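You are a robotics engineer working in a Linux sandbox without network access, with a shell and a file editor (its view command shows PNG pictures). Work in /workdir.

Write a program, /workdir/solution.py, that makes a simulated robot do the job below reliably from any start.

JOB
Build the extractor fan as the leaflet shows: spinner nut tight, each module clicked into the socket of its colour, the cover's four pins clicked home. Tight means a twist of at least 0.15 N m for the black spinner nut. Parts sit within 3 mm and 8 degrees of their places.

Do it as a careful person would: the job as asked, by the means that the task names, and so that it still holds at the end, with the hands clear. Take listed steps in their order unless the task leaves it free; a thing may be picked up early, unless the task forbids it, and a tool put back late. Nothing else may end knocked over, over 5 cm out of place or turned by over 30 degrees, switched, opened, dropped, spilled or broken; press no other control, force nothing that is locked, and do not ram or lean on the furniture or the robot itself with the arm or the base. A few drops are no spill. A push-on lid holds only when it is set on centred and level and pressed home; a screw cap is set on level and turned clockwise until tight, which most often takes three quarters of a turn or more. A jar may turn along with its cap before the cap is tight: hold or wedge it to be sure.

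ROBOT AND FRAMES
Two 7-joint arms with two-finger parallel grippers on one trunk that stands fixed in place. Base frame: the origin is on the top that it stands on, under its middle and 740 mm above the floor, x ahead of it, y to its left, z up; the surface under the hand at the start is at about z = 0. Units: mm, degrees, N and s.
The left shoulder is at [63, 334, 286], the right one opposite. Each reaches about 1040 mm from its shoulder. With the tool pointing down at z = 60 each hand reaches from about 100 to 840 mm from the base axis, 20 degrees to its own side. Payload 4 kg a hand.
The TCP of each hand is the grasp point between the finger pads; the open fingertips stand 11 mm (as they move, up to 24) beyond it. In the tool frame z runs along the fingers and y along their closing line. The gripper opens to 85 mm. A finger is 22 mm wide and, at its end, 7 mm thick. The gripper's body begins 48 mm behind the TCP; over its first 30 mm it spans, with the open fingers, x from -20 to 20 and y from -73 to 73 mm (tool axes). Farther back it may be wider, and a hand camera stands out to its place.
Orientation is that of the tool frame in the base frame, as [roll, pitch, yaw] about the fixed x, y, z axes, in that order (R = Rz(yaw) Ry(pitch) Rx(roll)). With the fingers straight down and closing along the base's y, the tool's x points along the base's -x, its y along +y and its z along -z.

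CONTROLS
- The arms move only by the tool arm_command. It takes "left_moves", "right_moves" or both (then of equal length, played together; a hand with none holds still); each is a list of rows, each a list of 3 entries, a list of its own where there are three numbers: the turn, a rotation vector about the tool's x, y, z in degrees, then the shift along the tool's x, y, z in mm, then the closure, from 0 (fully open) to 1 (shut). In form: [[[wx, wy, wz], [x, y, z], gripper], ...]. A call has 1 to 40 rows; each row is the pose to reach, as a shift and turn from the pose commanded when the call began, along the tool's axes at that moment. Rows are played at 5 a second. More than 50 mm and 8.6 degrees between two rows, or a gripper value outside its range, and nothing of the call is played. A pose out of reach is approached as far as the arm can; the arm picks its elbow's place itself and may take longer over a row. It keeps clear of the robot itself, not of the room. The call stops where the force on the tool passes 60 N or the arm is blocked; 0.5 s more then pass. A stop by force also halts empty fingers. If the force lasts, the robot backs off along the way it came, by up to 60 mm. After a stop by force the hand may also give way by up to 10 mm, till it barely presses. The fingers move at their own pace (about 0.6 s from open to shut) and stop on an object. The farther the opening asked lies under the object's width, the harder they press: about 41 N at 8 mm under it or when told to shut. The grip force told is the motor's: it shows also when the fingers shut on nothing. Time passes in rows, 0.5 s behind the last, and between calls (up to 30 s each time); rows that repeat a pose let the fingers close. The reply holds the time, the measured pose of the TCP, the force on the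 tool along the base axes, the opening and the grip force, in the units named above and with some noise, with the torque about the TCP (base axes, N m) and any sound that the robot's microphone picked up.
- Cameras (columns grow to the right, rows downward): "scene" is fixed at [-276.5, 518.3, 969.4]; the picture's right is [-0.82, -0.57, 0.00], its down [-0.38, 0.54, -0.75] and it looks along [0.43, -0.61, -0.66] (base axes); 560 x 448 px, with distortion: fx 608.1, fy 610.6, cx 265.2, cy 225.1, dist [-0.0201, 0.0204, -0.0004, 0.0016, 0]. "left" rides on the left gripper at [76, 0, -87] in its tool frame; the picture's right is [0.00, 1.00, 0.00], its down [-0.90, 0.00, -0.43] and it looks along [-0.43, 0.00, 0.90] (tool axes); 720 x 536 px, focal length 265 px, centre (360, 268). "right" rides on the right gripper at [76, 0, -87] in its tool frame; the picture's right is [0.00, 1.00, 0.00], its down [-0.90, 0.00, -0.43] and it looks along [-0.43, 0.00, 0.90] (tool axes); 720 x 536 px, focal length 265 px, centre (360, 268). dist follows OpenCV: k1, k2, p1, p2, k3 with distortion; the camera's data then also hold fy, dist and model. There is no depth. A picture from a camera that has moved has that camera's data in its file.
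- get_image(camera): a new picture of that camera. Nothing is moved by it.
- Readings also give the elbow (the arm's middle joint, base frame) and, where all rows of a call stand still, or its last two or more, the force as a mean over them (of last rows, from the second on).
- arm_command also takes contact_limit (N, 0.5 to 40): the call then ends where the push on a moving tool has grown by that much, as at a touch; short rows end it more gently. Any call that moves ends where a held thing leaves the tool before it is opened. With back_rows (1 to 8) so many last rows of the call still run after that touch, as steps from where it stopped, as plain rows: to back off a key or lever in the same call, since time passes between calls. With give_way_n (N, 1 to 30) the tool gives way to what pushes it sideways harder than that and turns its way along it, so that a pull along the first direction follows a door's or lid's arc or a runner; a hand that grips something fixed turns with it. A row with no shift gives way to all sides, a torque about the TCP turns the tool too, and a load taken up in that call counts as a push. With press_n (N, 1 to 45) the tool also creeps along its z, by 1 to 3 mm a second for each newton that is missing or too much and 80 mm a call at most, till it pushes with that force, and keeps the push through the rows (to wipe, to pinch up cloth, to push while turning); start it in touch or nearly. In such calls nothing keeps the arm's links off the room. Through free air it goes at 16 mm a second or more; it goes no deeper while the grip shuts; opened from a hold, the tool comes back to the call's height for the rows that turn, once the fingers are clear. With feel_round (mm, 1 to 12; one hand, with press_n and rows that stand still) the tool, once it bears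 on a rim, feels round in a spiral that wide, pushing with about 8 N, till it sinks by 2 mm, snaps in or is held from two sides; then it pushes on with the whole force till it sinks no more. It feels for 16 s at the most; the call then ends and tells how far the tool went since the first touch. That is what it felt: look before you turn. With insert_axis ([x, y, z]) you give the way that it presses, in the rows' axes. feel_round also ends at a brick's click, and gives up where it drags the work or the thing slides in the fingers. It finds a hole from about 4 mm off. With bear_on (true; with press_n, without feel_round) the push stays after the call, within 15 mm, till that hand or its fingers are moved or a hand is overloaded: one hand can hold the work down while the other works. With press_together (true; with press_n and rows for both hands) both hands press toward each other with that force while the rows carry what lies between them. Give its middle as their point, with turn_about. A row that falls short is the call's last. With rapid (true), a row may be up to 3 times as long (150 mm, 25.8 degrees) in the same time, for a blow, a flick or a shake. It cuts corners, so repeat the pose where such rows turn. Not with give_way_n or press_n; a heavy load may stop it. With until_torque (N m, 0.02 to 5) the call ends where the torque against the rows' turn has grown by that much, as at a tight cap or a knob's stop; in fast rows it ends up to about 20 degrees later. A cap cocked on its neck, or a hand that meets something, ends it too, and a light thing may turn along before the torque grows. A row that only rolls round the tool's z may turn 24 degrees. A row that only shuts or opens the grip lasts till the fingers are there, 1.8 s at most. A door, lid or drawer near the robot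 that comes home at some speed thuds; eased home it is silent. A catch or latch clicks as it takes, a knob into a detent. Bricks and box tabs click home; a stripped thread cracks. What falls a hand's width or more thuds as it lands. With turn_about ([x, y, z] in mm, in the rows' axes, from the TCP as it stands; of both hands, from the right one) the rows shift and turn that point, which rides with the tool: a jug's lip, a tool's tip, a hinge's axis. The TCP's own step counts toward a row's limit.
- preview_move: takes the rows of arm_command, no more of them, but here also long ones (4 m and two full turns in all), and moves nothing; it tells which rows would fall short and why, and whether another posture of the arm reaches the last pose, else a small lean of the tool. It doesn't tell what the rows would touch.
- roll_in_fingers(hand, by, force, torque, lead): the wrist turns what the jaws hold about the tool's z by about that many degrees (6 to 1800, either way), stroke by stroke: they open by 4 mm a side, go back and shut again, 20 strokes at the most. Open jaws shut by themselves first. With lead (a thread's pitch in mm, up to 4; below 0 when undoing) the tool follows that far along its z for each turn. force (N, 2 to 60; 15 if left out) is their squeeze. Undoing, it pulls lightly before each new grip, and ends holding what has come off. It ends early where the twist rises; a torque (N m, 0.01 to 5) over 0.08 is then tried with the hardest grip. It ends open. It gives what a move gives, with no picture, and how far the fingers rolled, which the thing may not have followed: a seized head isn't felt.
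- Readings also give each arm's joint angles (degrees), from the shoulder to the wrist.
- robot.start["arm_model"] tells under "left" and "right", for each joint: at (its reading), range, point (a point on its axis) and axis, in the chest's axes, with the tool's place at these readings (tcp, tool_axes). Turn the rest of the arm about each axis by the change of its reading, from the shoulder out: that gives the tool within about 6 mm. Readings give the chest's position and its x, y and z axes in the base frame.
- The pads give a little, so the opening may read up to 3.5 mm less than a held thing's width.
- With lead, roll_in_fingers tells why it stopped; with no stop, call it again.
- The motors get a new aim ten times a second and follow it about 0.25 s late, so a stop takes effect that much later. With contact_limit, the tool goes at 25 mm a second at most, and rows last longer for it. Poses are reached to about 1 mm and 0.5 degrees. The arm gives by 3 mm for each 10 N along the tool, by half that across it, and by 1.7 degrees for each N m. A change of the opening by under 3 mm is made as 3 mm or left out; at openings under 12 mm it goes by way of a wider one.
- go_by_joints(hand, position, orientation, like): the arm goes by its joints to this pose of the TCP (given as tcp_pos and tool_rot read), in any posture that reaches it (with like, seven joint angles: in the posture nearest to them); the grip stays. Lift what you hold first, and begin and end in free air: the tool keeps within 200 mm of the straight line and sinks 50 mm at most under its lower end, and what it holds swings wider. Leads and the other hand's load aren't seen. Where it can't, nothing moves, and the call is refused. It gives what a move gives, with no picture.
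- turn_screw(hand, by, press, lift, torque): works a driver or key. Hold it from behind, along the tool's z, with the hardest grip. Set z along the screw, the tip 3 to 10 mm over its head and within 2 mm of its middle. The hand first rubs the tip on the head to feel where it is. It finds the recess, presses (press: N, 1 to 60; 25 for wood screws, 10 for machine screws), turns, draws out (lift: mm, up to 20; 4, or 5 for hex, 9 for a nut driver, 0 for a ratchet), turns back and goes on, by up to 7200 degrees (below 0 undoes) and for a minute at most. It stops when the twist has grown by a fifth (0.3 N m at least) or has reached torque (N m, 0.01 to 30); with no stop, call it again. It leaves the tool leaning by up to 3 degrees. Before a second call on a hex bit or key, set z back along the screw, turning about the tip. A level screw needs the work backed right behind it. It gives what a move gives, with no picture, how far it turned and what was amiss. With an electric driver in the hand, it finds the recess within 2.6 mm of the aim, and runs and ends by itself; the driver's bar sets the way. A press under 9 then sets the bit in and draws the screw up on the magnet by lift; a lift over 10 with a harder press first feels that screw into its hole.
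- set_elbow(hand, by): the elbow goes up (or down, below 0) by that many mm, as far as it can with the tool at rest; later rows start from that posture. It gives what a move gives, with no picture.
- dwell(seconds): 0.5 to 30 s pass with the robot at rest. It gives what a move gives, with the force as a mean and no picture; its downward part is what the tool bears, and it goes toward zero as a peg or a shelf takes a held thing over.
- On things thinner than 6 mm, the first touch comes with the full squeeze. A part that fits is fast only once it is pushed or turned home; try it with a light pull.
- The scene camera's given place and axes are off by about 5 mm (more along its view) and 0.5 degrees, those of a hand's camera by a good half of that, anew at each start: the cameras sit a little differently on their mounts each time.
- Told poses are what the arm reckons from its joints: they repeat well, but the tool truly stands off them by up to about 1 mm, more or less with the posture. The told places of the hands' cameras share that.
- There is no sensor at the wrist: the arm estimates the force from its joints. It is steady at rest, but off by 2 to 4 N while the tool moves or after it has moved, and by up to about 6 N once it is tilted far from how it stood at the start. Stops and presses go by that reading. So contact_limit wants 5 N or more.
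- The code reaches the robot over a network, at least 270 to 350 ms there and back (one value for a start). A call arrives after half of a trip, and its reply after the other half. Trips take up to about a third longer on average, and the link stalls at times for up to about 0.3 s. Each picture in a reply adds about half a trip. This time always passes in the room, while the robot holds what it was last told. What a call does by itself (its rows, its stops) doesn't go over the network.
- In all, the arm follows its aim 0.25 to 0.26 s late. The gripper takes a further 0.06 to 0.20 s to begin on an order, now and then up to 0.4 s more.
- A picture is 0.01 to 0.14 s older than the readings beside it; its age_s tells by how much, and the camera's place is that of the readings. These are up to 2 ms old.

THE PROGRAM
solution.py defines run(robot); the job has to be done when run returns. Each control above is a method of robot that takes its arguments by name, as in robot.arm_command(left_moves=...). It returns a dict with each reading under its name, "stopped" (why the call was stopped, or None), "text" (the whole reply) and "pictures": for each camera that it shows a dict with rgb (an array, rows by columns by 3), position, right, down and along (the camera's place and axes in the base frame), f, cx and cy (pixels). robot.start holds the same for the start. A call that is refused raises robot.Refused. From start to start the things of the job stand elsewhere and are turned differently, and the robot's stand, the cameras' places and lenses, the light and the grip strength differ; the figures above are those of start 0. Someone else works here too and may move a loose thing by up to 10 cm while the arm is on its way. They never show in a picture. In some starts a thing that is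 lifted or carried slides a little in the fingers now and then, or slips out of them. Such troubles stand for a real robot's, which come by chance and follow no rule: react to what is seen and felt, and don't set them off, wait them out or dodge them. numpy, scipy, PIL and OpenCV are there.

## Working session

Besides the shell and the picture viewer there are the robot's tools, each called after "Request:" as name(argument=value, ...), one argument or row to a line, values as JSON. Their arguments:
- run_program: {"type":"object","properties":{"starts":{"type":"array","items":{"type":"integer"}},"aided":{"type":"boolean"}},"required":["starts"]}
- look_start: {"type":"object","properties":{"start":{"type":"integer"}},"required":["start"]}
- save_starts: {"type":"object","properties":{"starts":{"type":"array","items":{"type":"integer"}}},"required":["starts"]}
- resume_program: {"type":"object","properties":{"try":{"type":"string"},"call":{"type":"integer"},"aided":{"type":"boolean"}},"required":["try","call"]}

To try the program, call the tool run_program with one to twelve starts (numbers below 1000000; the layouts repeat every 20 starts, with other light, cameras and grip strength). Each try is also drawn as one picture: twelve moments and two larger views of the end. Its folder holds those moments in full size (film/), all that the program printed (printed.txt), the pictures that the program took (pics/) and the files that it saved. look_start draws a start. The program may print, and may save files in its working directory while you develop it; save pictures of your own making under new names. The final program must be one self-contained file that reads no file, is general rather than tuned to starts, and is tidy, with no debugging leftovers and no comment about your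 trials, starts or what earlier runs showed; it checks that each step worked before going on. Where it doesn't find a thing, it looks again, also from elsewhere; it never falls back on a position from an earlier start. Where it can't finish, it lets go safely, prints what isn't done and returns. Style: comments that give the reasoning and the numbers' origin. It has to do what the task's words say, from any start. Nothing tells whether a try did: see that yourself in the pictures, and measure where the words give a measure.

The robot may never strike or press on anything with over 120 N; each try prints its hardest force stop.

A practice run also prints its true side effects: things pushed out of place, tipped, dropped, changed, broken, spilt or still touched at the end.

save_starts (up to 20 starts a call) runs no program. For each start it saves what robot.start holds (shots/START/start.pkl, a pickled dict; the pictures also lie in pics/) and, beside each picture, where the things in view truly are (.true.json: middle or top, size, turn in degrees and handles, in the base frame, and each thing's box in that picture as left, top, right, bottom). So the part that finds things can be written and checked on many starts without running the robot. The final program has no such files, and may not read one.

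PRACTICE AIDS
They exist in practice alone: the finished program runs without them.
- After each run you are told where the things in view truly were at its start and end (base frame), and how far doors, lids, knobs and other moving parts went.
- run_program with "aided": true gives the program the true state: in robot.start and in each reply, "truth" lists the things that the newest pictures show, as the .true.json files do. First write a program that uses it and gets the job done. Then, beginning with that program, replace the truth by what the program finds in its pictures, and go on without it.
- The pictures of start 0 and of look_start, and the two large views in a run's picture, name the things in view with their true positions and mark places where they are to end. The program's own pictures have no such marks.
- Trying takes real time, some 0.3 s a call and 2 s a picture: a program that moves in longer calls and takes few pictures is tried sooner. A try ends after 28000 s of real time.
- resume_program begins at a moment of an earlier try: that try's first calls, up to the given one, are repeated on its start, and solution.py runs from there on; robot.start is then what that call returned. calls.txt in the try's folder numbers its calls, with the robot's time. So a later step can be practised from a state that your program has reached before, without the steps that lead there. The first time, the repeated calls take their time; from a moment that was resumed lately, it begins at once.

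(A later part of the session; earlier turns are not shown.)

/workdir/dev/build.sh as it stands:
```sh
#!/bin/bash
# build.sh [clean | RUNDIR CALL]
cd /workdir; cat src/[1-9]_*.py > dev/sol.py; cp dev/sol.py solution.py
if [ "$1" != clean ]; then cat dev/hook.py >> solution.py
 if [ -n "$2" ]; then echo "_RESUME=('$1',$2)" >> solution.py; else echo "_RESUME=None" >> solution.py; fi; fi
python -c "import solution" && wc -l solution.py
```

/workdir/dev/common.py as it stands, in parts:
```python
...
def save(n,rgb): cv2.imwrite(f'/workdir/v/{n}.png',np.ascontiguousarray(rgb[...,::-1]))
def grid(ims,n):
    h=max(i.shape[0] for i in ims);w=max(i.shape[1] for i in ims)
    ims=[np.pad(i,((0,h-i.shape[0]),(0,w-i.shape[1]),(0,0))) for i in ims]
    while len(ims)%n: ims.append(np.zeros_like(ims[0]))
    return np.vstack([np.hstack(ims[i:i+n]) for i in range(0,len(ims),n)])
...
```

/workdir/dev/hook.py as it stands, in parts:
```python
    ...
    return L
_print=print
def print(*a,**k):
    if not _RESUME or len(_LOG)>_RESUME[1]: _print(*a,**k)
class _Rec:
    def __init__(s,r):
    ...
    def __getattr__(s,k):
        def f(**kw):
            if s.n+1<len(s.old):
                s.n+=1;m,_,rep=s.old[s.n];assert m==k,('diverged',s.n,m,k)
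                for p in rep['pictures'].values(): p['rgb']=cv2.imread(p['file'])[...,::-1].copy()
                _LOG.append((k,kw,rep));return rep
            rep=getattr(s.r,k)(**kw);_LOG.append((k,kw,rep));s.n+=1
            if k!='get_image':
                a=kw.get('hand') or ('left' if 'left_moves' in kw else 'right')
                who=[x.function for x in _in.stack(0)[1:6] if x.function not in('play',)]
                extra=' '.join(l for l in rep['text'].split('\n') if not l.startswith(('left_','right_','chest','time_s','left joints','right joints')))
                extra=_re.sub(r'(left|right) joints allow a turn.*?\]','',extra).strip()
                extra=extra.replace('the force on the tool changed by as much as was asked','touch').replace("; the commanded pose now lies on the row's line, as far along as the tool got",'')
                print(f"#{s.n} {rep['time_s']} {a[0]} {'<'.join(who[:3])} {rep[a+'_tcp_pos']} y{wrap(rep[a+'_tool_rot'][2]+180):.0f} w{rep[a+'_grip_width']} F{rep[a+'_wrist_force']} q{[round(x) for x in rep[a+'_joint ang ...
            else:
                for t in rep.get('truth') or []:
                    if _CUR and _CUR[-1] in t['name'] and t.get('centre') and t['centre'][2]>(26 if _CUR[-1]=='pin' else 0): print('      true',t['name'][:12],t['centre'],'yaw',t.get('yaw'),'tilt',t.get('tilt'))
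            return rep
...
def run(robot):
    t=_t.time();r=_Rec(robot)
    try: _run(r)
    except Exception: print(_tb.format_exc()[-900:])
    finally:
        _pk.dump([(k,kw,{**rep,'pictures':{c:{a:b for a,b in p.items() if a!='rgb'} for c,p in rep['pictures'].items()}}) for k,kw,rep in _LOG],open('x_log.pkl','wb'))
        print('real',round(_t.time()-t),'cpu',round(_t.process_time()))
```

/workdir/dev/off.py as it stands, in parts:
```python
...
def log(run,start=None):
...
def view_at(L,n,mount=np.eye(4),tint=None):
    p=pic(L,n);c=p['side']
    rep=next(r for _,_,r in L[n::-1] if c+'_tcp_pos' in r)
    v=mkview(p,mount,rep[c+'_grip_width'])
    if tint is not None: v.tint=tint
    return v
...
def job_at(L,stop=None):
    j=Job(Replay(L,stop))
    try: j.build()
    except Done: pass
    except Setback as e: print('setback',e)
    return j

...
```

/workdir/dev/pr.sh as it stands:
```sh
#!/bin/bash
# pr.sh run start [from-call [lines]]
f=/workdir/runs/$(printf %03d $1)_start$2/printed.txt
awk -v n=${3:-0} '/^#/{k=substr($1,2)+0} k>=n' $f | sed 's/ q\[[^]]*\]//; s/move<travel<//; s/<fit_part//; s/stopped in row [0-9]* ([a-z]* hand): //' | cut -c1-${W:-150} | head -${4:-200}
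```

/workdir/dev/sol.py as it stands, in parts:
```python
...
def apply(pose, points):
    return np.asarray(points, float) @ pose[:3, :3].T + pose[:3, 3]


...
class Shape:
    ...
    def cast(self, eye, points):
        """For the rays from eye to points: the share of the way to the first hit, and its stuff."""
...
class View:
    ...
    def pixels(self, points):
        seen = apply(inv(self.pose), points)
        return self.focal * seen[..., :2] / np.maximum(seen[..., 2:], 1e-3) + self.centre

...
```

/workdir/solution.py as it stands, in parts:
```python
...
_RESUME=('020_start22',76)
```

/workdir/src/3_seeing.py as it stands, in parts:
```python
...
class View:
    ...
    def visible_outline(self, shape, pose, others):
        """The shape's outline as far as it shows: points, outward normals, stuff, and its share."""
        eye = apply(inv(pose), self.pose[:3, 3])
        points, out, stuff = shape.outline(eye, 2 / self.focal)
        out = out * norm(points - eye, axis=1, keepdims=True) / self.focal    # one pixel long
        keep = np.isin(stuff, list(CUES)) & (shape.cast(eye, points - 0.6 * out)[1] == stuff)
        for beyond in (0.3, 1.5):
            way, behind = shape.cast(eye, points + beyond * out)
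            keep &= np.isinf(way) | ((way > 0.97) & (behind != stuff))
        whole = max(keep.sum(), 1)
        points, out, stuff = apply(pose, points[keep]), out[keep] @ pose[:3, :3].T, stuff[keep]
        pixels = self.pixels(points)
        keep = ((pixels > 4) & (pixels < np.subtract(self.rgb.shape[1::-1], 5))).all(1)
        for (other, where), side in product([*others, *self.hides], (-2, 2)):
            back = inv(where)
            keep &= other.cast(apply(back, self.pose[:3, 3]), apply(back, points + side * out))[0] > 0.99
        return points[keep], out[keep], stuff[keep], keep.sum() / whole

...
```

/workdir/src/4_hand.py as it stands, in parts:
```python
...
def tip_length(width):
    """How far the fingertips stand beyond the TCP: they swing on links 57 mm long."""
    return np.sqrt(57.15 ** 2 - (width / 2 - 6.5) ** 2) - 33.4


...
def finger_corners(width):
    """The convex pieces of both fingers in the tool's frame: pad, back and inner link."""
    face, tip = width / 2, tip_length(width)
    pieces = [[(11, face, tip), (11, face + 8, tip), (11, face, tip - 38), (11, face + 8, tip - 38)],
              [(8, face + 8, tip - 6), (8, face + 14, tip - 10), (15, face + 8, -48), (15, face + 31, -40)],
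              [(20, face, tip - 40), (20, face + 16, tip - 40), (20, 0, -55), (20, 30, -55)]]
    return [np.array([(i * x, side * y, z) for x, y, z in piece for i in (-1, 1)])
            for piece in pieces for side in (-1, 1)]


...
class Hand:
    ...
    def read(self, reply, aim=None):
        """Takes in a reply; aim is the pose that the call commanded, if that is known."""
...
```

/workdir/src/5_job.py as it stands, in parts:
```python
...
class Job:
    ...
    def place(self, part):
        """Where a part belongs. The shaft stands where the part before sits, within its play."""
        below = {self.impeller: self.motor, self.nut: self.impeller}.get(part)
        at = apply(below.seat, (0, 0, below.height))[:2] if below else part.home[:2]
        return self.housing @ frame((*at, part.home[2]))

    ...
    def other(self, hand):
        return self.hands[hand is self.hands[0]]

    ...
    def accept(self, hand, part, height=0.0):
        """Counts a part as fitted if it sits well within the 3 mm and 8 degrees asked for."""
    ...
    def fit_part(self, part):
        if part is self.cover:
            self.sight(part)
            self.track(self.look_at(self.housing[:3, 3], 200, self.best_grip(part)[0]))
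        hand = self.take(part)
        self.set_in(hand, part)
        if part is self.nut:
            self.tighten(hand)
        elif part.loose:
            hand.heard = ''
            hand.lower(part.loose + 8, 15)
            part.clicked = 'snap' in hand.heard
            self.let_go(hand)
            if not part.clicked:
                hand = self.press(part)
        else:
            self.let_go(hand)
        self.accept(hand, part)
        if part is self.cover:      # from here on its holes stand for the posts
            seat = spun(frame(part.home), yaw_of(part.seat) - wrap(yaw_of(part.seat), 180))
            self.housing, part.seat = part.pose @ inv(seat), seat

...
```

```bash
cd /workdir && W=170 dev/pr.sh 21 22 0 | grep -v "true louv" | head -110
```

```text
#77 221.6 l roll<tighten [264.5, -210.5, 100.1] y-76 w38.4 F[0.9, 0.5, -0.4]  fingers rolled: 900.0 strokes: 6
#78 292.5 l roll<tighten [265.8, -208.7, 98.4] y-26 w38.4 F[0.6, 0.6, -1.6]  fingers rolled: 850.0 strokes: 6
#79 294.1 l open_to<tighten [265.8, -208.7, 98.4] y-26 w44.4 F[0.5, 0.5, -1.6]  
#80 296.2 l move<rise<tighten [265.2, -208.2, 143.4] y-26 w44.4 F[-0.4, 0.3, -1.1]  
      true black spinne [266.0, -209.0, 78.0] yaw -56.0 tilt 0
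#82 299.0 l raise_elbow<travel<look_at [265.1, -208.7, 143.1] y-26 w44.4 F[1.0, -0.1, -1.0]  left hand out of reach, approached as far as the arm can: row 1
#83 303.8 l look_at [258.3, -193.5, 193.8] y111 w44.4 F[1.2, -0.5, -0.7]  
#84 305.2 l look_at [258.4, -193.5, 193.8] y111 w44.4 F[1.2, -0.5, -0.7]  
      true black spinne [266.0, -209.0, 78.0] yaw -56.0 tilt 0
   fit track HOUSING n85 sup 0.98 shown 1.00 at [ 265.3 -209.3   52.9] yaw -1.9 tilt 0.0 moved [ 0.9  1.4 -0.2]
   fit inspect NUT n85 sup 0.91 shown 1.00 at [ 265.6 -208.7   70.4] yaw 1.4 tilt 1.3 moved [0.8 2.  0. ]
#86 311.3 l tighten [265.7, -209.7, 165.8] y-125 w44.4 F[0.6, 0.2, -0.5]  
#87 312.4 l tighten [265.7, -209.7, 166.0] y-125 w44.4 F[0.5, 0.0, -0.3]  
#88 313.9 r raise_elbow<travel<hold_housing [390.3, -620.5, 280.3] y139 w85.1 F[-1.5, -0.6, -0.4]  right hand out of reach, approached as far as the arm can: row 1
#89 317.8 r hold_housing [259.9, -319.6, 133.3] y88 w36.3 F[-1.7, -0.7, 2.0]  
      true black spinne [266.0, -209.0, 78.0] yaw -56.0 tilt 0
   fit track HOUSING n90 sup 0.99 shown 0.77 at [ 266.6 -209.5   54. ] yaw -2.2 tilt 0.0 moved [ 1.4 -0.2  1. ]
#91 320.3 r move<hold_housing<tighten [264.6, -295.9, 103.6] y88 w36.3 F[-1.3, -1.3, 0.9]  
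#92 322.2 r move<hold_housing<tighten [264.2, -282.6, 87.9] y88 w36.3 F[-0.8, -2.1, 2.1]  
#93 323.9 r open_to<hold_housing<tighten [264.3, -282.7, 88.0] y88 w14.0 F[-1.3, -1.7, 1.9]  
      true black spinne [266.0, -209.0, 78.0] yaw -56.0 tilt 0
   fit track HOUSING n94 sup 0.99 shown 1.00 at [ 265.4 -209.3   53.1] yaw -1.0 tilt 0.0 moved [-1.2  0.2 -0.8]
#95 326.7 l move<tighten [265.9, -209.6, 116.5] y-125 w44.4 F[-0.5, 0.1, 0.8]  
#96 328.6 l move<tighten [265.5, -209.2, 96.6] y-125 w44.4 F[0.6, -0.1, 0.8]  
#97 336.0 l roll<tighten [265.4, -209.0, 95.5] y165 w38.4 F[0.5, 1.3, -1.2]  fingers rolled: 70.0 strokes: 2
#98 339.0 l move<tighten [266.1, -209.1, 96.3] y-125 w38.4 F[0.8, -0.3, -1.2]  
#99 346.4 l roll<tighten [266.0, -209.6, 96.5] y165 w38.4 F[0.3, -0.3, -1.3]  fingers rolled: 70.0 strokes: 2
#100 349.3 l move<tighten [266.0, -208.9, 96.2] y-125 w38.4 F[0.0, 0.5, -1.0]  
#101 356.8 l roll<tighten [265.4, -209.7, 95.8] y165 w38.4 F[1.1, 1.0, -1.3]  fingers rolled: 70.0 strokes: 2
#102 359.7 l move<tighten [265.4, -209.3, 95.9] y-125 w38.4 F[0.9, 0.9, -0.4]  
#103 367.1 l roll<tighten [265.6, -209.5, 95.8] y165 w38.4 F[0.7, 0.4, -0.9]  fingers rolled: 70.0 strokes: 2
#104 370.1 l move<tighten [266.1, -209.4, 96.3] y-125 w38.4 F[0.0, 0.6, -2.2]  
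#105 377.6 l roll<tighten [265.9, -209.4, 96.0] y165 w38.4 F[-0.3, 0.6, -0.7]  fingers rolled: 70.0 strokes: 2
#106 380.4 l move<tighten [265.8, -208.9, 96.4] y-125 w38.4 F[0.6, 0.4, 0.0]  
#107 387.8 l roll<tighten [265.8, -209.0, 96.1] y165 w38.4 F[0.3, 0.8, -2.2]  fingers rolled: 70.0 strokes: 2
#108 390.8 l move<tighten [265.9, -209.5, 96.1] y-125 w38.4 F[0.1, 0.8, -1.2]  
#109 404.3 l roll<tighten [266.0, -209.5, 96.0] y-155 w39.1 F[0.6, 0.3, -1.4]  fingers rolled: 22.0 strokes: 2 stopped: the twist at the wrist rose to the torque asked fo
#110 406.2 l move<tighten [265.6, -209.5, 96.2] y-125 w39.1 F[0.1, 0.2, -0.9]  
#111 419.8 l roll<tighten [266.3, -209.4, 96.0] y-158 w38.4 F[0.6, 0.4, -2.0]  fingers rolled: 23.0 strokes: 2 stopped: the twist at the wrist rose to the torque asked fo
#112 421.3 l open_to<tighten [266.3, -209.4, 96.0] y-158 w44.4 F[0.5, 0.4, -2.1]  
#113 423.5 l move<rise<tighten [266.1, -209.2, 140.7] y-158 w44.4 F[1.2, 0.5, -1.5]  
#114 425.3 r open_to<tighten [264.3, -282.7, 87.9] y88 w36.3 F[-1.6, -1.0, 0.7]  
#115 427.8 r move<tighten [262.5, -319.8, 135.4] y88 w36.3 F[-0.5, 1.1, -0.1]  
#116 429.5 r raise_elbow<travel<make_way [263.0, -320.1, 135.2] y88 w36.3 F[-0.4, 0.1, -0.5]  right hand out of reach, approached as far as the arm can: row 1
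#117 433.4 r make_way [391.1, -619.3, 279.7] y139 w36.3 F[-1.8, -0.3, -1.2]  
      true black spinne [266.0, -209.0, 77.0] yaw -119.0 tilt 0
#119 438.2 l look_at [259.5, -191.7, 194.1] y111 w44.4 F[0.6, 0.6, -0.4]  
      true black spinne [266.0, -209.0, 77.0] yaw -119.0 tilt 0
   fit track HOUSING n120 sup 0.98 shown 1.00 at [ 265.5 -209.2   53.1] yaw -1.1 tilt 0.0 moved [0.1 0.1 0. ]
   fit inspect NUT n120 sup 0.94 shown 1.00 at [ 265.4 -208.9   69.3] yaw 2.3 tilt 1.7 moved [-0.2 -0.2 -1.2]
nut: fitted
#121 441.6 l look_at [226.5, -44.8, 161.4] y114 w44.4 F[1.4, 0.4, -0.6]  
      true red fuse mod [245.0, -84.0, 22.0] yaw -90.0 tilt 0
   recognised red module n122 at [244.3 -83.6   9.7] yaw -180.9 tilt 0
#123 444.9 l take [243.8, -84.0, 74.8] y89 w34.5 F[0.8, 1.0, -1.3]  
      true red fuse mod [245.0, -84.0, 22.0] yaw -90.0 tilt 0
   fit take red n124 sup 0.86 shown 1.00 at [244.4 -84.    9.1] yaw -179.6 tilt 0.0 moved [ 0.1 -0.4 -0.6]
   fit take red n124 sup 1.00 shown 1.00 at [244.5 -84.    9.1] yaw -179.3 tilt 0.0 moved [ 0.1 -0.1 -0. ]
#125 447.0 l move<take [243.8, -84.2, 66.2] y91 w34.5 F[1.2, 1.1, -0.3]  
#126 449.1 l lower<take [244.1, -83.6, 44.7] y91 w34.5 F[0.9, -0.1, -0.4] 7 
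#127 450.7 l open_to<take [244.2, -83.8, 45.1] y91 w17.9 F[0.7, -0.2, -0.2]  
#128 452.6 l move<rise<take [244.2, -83.8, 67.2] y91 w17.9 F[0.7, 0.2, -1.4]  
#129 456.7 l set_in [206.5, -263.5, 110.8] y89 w17.9 F[0.0, 0.7, -0.6]  
      true red fuse mod [207.0, -264.0, 88.0] yaw -91.0 tilt 0
   fit check_load red n130 sup 0.81 shown 0.63 at [ 206.  -263.8   74.6] yaw -181.1 tilt 0.2 moved [-0.5  0.  -0.2]
   fit check_load red n130 sup 0.84 shown 0.62 at [ 205.9 -262.9   73.8] yaw -180.9 tilt 1.8 moved [-0.7  1.  -1. ]
   fit track HOUSING n130 sup 0.90 shown 0.61 at [ 265.  -209.5   53.1] yaw -0.9 tilt 0.0 moved [-0.4 -0.3 -0. ]
#131 458.9 l move<set_in [206.9, -264.4, 102.8] y89 w17.9 F[0.1, 0.6, -0.5]  
      true red fuse mod [207.0, -265.0, 80.0] yaw -91.0 tilt 0
   fit check_load red n132 sup 0.75 shown 0.62 at [ 206.5 -264.4   66.7] yaw -181.1 tilt 0.2 moved [0.  0.3 0. ]
   fit check_load red n132 sup 0.81 shown 0.63 at [ 206.2 -264.3   67.4] yaw -181.3 tilt 2.9 moved [-0.2  0.4  0.7]
   fit track HOUSING n132 sup 0.81 shown 0.58 at [ 265.2 -209.8   53.3] yaw -1.0 tilt 0.0 moved [ 0.1 -0.2  0.2]
#133 461.0 l move<set_in [206.9, -264.7, 99.6] y89 w17.9 F[-0.1, 0.4, -0.7]  
#134 463.2 l lower<set_in [206.9, -264.7, 94.6] y89 w17.9 F[0.4, 1.1, 0.4] 7 touch
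#135 465.9 l lower<_fit_part [206.7, -264.8, 92.3] y89 w17.9 F[0.0, 1.9, -0.2] 15 touch
#136 467.5 l open_to<let_go [206.3, -264.7, 92.6] y89 w33.6 F[0.4, 1.2, -0.6]  
#137 469.4 l move<rise<let_go [206.9, -264.9, 128.7] y89 w33.6 F[0.6, 0.0, -1.4]  
#138 470.7 l press [207.2, -263.4, 123.7] y89 w0.0 F[0.2, 0.3, -1.1]  
      true red fuse mod [207.0, -265.0, 69.0] yaw -91.0 tilt 0
   fit track HOUSING n139 sup 0.83 shown 0.63 at [ 265.  -209.9   53.3] yaw -0.5 tilt 0.0 moved [-0.1 -0.1 -0. ]
#140 472.9 l move<press [207.8, -264.3, 113.1] y89 w0.0 F[0.8, -0.2, -1.2]  
#141 476.5 l lower<press [207.7, -265.0, 103.1] y89 w0.0 F[0.1, -0.5, -0.5] 22 heard: snap touch
#142 478.2 l move<rise<press [207.7, -264.3, 128.0] y89 w0.0 F[0.5, 0.0, -1.6]  
      true red fuse mod [207.0, -266.0, 66.0] yaw -91.0 tilt 0
#144 481.1 l look_at [202.1, -247.0, 188.7] y104 w0.0 F[0.1, 0.5, -1.1]  
      true red fuse mod [207.0, -266.0, 66.0] yaw -91.0 tilt 0
   fit track HOUSING n145 sup 0.84 shown 0.83 at [ 264.9 -210.4   53.4] yaw -0.4 tilt 0.0 moved [-0.1 -0.5  0.1]
   fit inspect red n145 sup 0.48 shown 0.63 at [ 206.8 -268.1   56.9] yaw 1.5 tilt 1.0 moved [ 0.3 -2.7  3.6]
red module: the red module is not seen in its place
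#146 485.9 l make_way [391.1, 199.2, 280.2] y158 w0.0 F[-0.4, -0.2, -1.0]  
real 830 cpu 10
```

```bash
cd /workdir/dev && cat sh.py common.py && python sh.py 21 22 132 143 145
```

```text
"""sh.py run start n... : draw what the program believed at these pictures"""
from off import *
run,st=int(sys.argv[1]),int(sys.argv[2]);L=log(run,st);ims=[]
want=set(map(int,sys.argv[3:]));rec=[]
_fit=sol.fit
import inspect
def spy(shape,pose,views,*a,**k):
    m=_fit(shape,pose,views,*a,**k);fr=inspect.stack(0)[1]
    if R.n in want and fr.function!='recognise':
        oth=k.get('others',a[2] if len(a)>2 else ())
        for v in views[-2:]:
            im=draw(v,[(shape,m.pose)],1,others=oth);k_=max(1,min(6,460//max(im.shape[:2])));im=draw(v,[(shape,m.pose)],k_,others=oth)
            cv2.putText(im,f'{R.n} {fr.function} {m.support:.2f}',(3,14),0,0.5,(255,255,0),1);ims.append(im)
        print(R.n,fr.function,show(m)[:75])
    return m
sol.fit=spy
R=Replay(L,max(want));j=Job(R)
try: j.build()
except Done: pass
except Setback as e: print('setback',e)
save('m',grid(ims,4))
import pickle,json,numpy as np,cv2,glob,os
def load(s): return pickle.load(open(f'/workdir/shots/{s}/start.pkl','rb'))
def truth(s):
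    out={}
    for c in ('scene','left','right'):
        for t in json.load(open(f'/workdir/shots/{s}/pics/000_{c}.true.json'))['things']:
            out[(t['name'],tuple(t['centre']))]=t
    return list(out.values())
def save(n,rgb): cv2.imwrite(f'/workdir/v/{n}.png',np.ascontiguousarray(rgb[...,::-1]))
def grid(ims,n):
    h=max(i.shape[0] for i in ims);w=max(i.shape[1] for i in ims)
    ims=[np.pad(i,((0,h-i.shape[0]),(0,w-i.shape[1]),(0,0))) for i in ims]
    while len(ims)%n: ims.append(np.zeros_like(ims[0]))
    return np.vstack([np.hstack(ims[i:i+n]) for i in range(0,len(ims),n)])
def pk(run,n):
    return pickle.load(open(glob.glob(f'/workdir/runs/{run:03d}_*/x_{n}.pkl')[0],'rb'))
def crop(im,box,k):
    return cv2.resize(im[box[1]:box[3],box[0]:box[2]],None,fx=k,fy=k,interpolation=cv2.INTER_CUBIC)
def ray(p,u,v):
    d=p['along']+p['right']*(u-p['cx'])/p['f']+p['down']*(v-p['cy'])/p['f'];return p['position'],d/np.linalg.norm(d)
def tri(obs):
    A=np.zeros((3,3));b=np.zeros(3)
    for p,u,v in obs:
        c,d=ray(p,u,v);M=np.eye(3)-np.outer(d,d);A+=M;b+=M@c
    return np.linalg.solve(A,b).round(1)
def at(p,u,v,z):
    c,d=ray(p,u,v);return (c+d*(z-c[2])/d[2]).round(1)
motor: fitted
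impeller: fitted
nut: fitted
132 check_load sup 0.75 shown 0.62 at [ 206.5 -264.4   66.7] yaw -181.1 tilt 0.2 mount [ 0
132 check_load sup 0.81 shown 0.63 at [ 206.2 -264.3   67.4] yaw -181.3 tilt 2.9 mount [-0
132 track sup 0.81 shown 0.58 at [ 265.2 -209.8   53.3] yaw -1.0 tilt 0.0 mount [ 0. 
145 track sup 0.84 shown 0.83 at [ 264.9 -210.4   53.4] yaw -0.4 tilt 0.0 mount [ 0. 
145 inspect sup 0.48 shown 0.63 at [ 206.8 -268.1   56.9] yaw 1.5 tilt 1.0 mount [ 0. -
red module: the red module is not seen in its place
```

View /workdir/v/m.png

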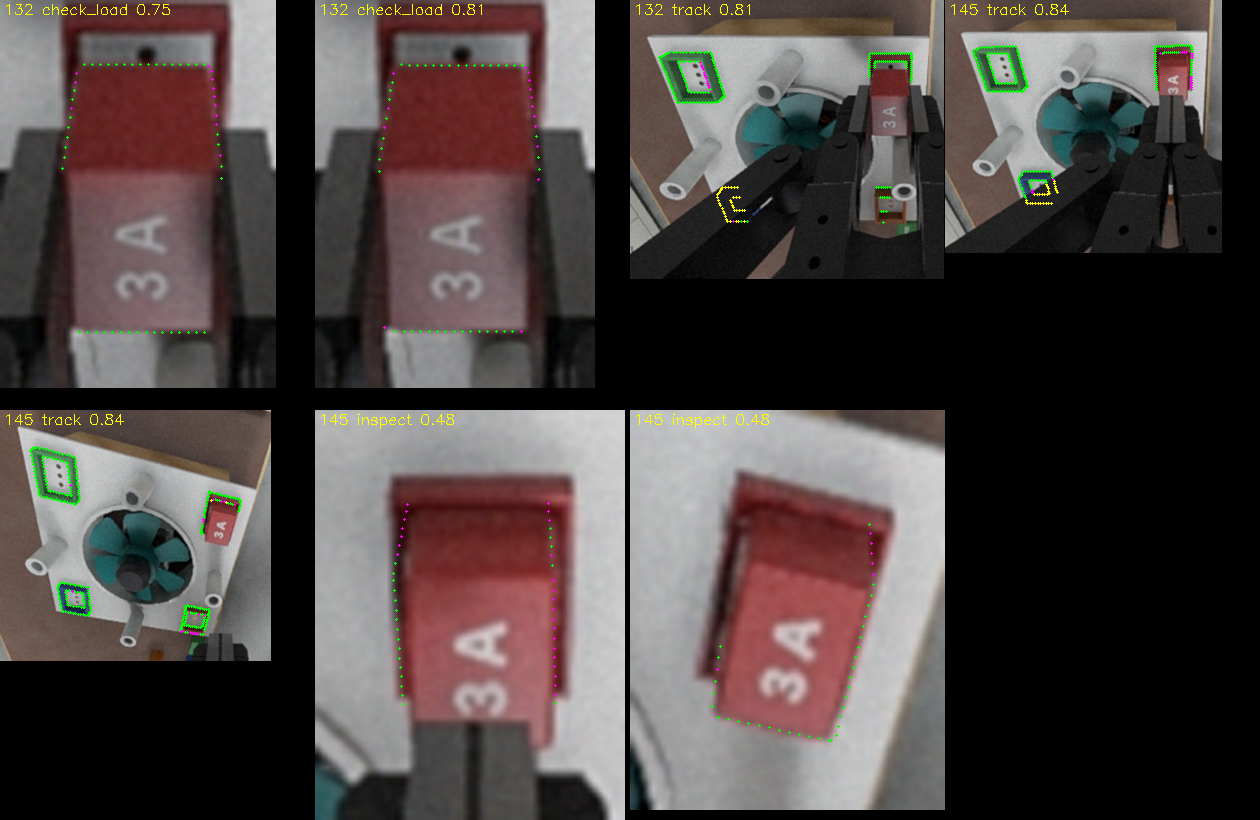

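```bash
cd /workdir/dev && cat > t10.py <<'E'
from off import *
L=log(21,22)
def fc(width):
    face, tip = width / 2, tip_length(width)
    pieces = [[(11, face, tip), (11, face + 8, tip), (11, face, tip - 38), (11, face + 8, tip - 38)],
              [(8, face + 8, tip - 6), (8, face + 14, tip - 10), (15, face + 8, -48), (15, face + 31, -40)],
              [(20, face, tip - 40), (20, face + 16, tip - 40), (20, 0, -55), (20, 30, -55)],
              [(14, face + 8, tip - 52), (14, face + 24, tip - 48), (14, 50, -88), (14, 70, -80)]]
    return [np.array([(i * x, side * y, z) for x, y, z in piece for i in (-1, 1)])
            for piece in pieces for side in (-1, 1)]
j=job_at(L,30);ims=[]
for n in (2,47,132,143):
    v=view_at(L,n,j.hands[0].mount);rep=next(r for _,_,r in L[n::-1] if 'left_tcp_pos' in r);w=rep['left_grip_width']
    im=np.uint8(255*(v.rgb/255)**0.6).copy()
    for k,c in enumerate(fc(w)):
        h=cv2.convexHull(np.int32(v.pixels(apply(v.tool,c))));cv2.polylines(im,[h],True,[(255,0,0),(0,255,0),(0,128,255),(255,255,0)][k//2],1)
    ims.append(im[230:])
save('m',grid(ims,2))
E
python t10.py
```

```text
(no output)
```

View /workdir/v/m.png

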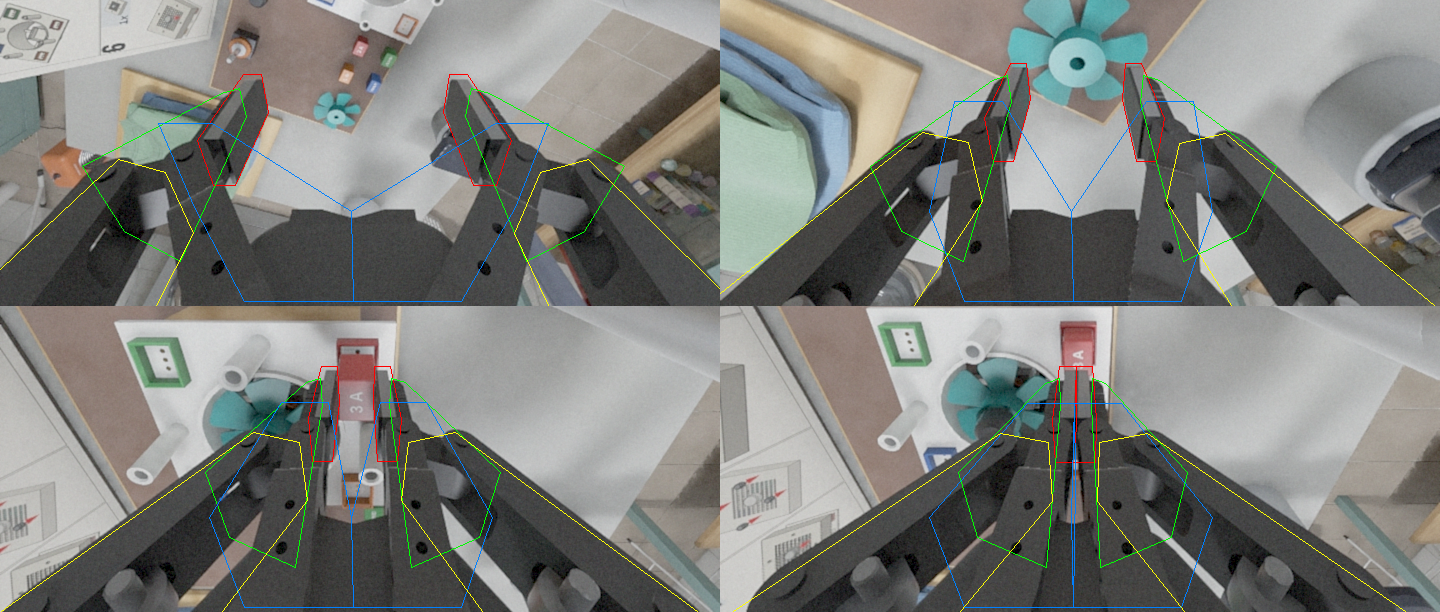

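```bash
cd /workdir && python - <<'E'
def sub(p,a,b,n=1):
    s=open(p).read();assert s.count(a)>=1,(p,a);open(p,'w').write(s.replace(a,b) if n==0 else s.replace(a,b,n))
sub('src/4_hand.py','pad, back and inner link."""','pad, back, inner and outer link."""')
sub('src/4_hand.py','''(20, 0, -55), (20, 30, -55)]]''','''(20, 0, -55), (20, 30, -55)],
              [(14, face + 8, tip - 52), (14, face + 26, tip - 47), (14, 50, -88), (14, 73, -78)]]''')
sub('src/3_seeing.py','''            keep &= other.cast(apply(back, self.pose[:3, 3]), apply(back, points + side * out))[0] > 0.99
''','''            way, behind = other.cast(apply(back, self.pose[:3, 3]), apply(back, points + side * out))
            keep &= np.isinf(way) | ((way > 0.99) & (behind != stuff))
''')
sub('src/5_job.py','''        self.accept(hand, part)
''','''        if part.clicked:
            part.seat = inv(self.housing) @ self.place(part)
        else:
            self.accept(hand, part)
''')
p='dev/hook.py';s=open(p).read()
s=s.replace('''_print=print
def print(*a,**k):
    if not _RESUME or len(_LOG)>_RESUME[1]: _print(*a,**k)
''','''_print=print;_TXT=[]
def print(*a,**k):
    if not _RESUME or len(_LOG)>_RESUME[1]:
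        t=' '.join(map(str,a));_TXT.append(t)
        if not t.startswith(('#',' ')) and not t.endswith(': fitted'): _print(f'[{len(_LOG)-1}]',t)
''')
s=s.replace("""        print('real',round(_t.time()-t),'cpu',round(_t.process_time()))""","""        print('real',round(_t.time()-t),'cpu',round(_t.process_time()),'fitted',sum(x.endswith(': fitted') for x in _TXT));open('log.txt','w').write('\\n'.join(_TXT)+'\\n')""")
s=s.replace("_CUR[-1] in t['name']","_CUR[-1] in t['name'].split()")
open(p,'w').write(s)
E
sed -i 's/printed.txt/log.txt/' dev/pr.sh; dev/build.sh 021_start22 142; grep -c . runs/021_start22/calls.txt; sed -n '140,146p' runs/021_start22/calls.txt
```

```text
1145 solution.py
146
140 472.9 s arm_command
141 476.5 s arm_command
142 478.2 s arm_command
143 478.6 s get_image
144 481.1 s arm_command
145 481.6 s get_image
146 485.9 s arm_command
```

```bash
cd /workdir && dev/build.sh
```

```text
1145 solution.py
```

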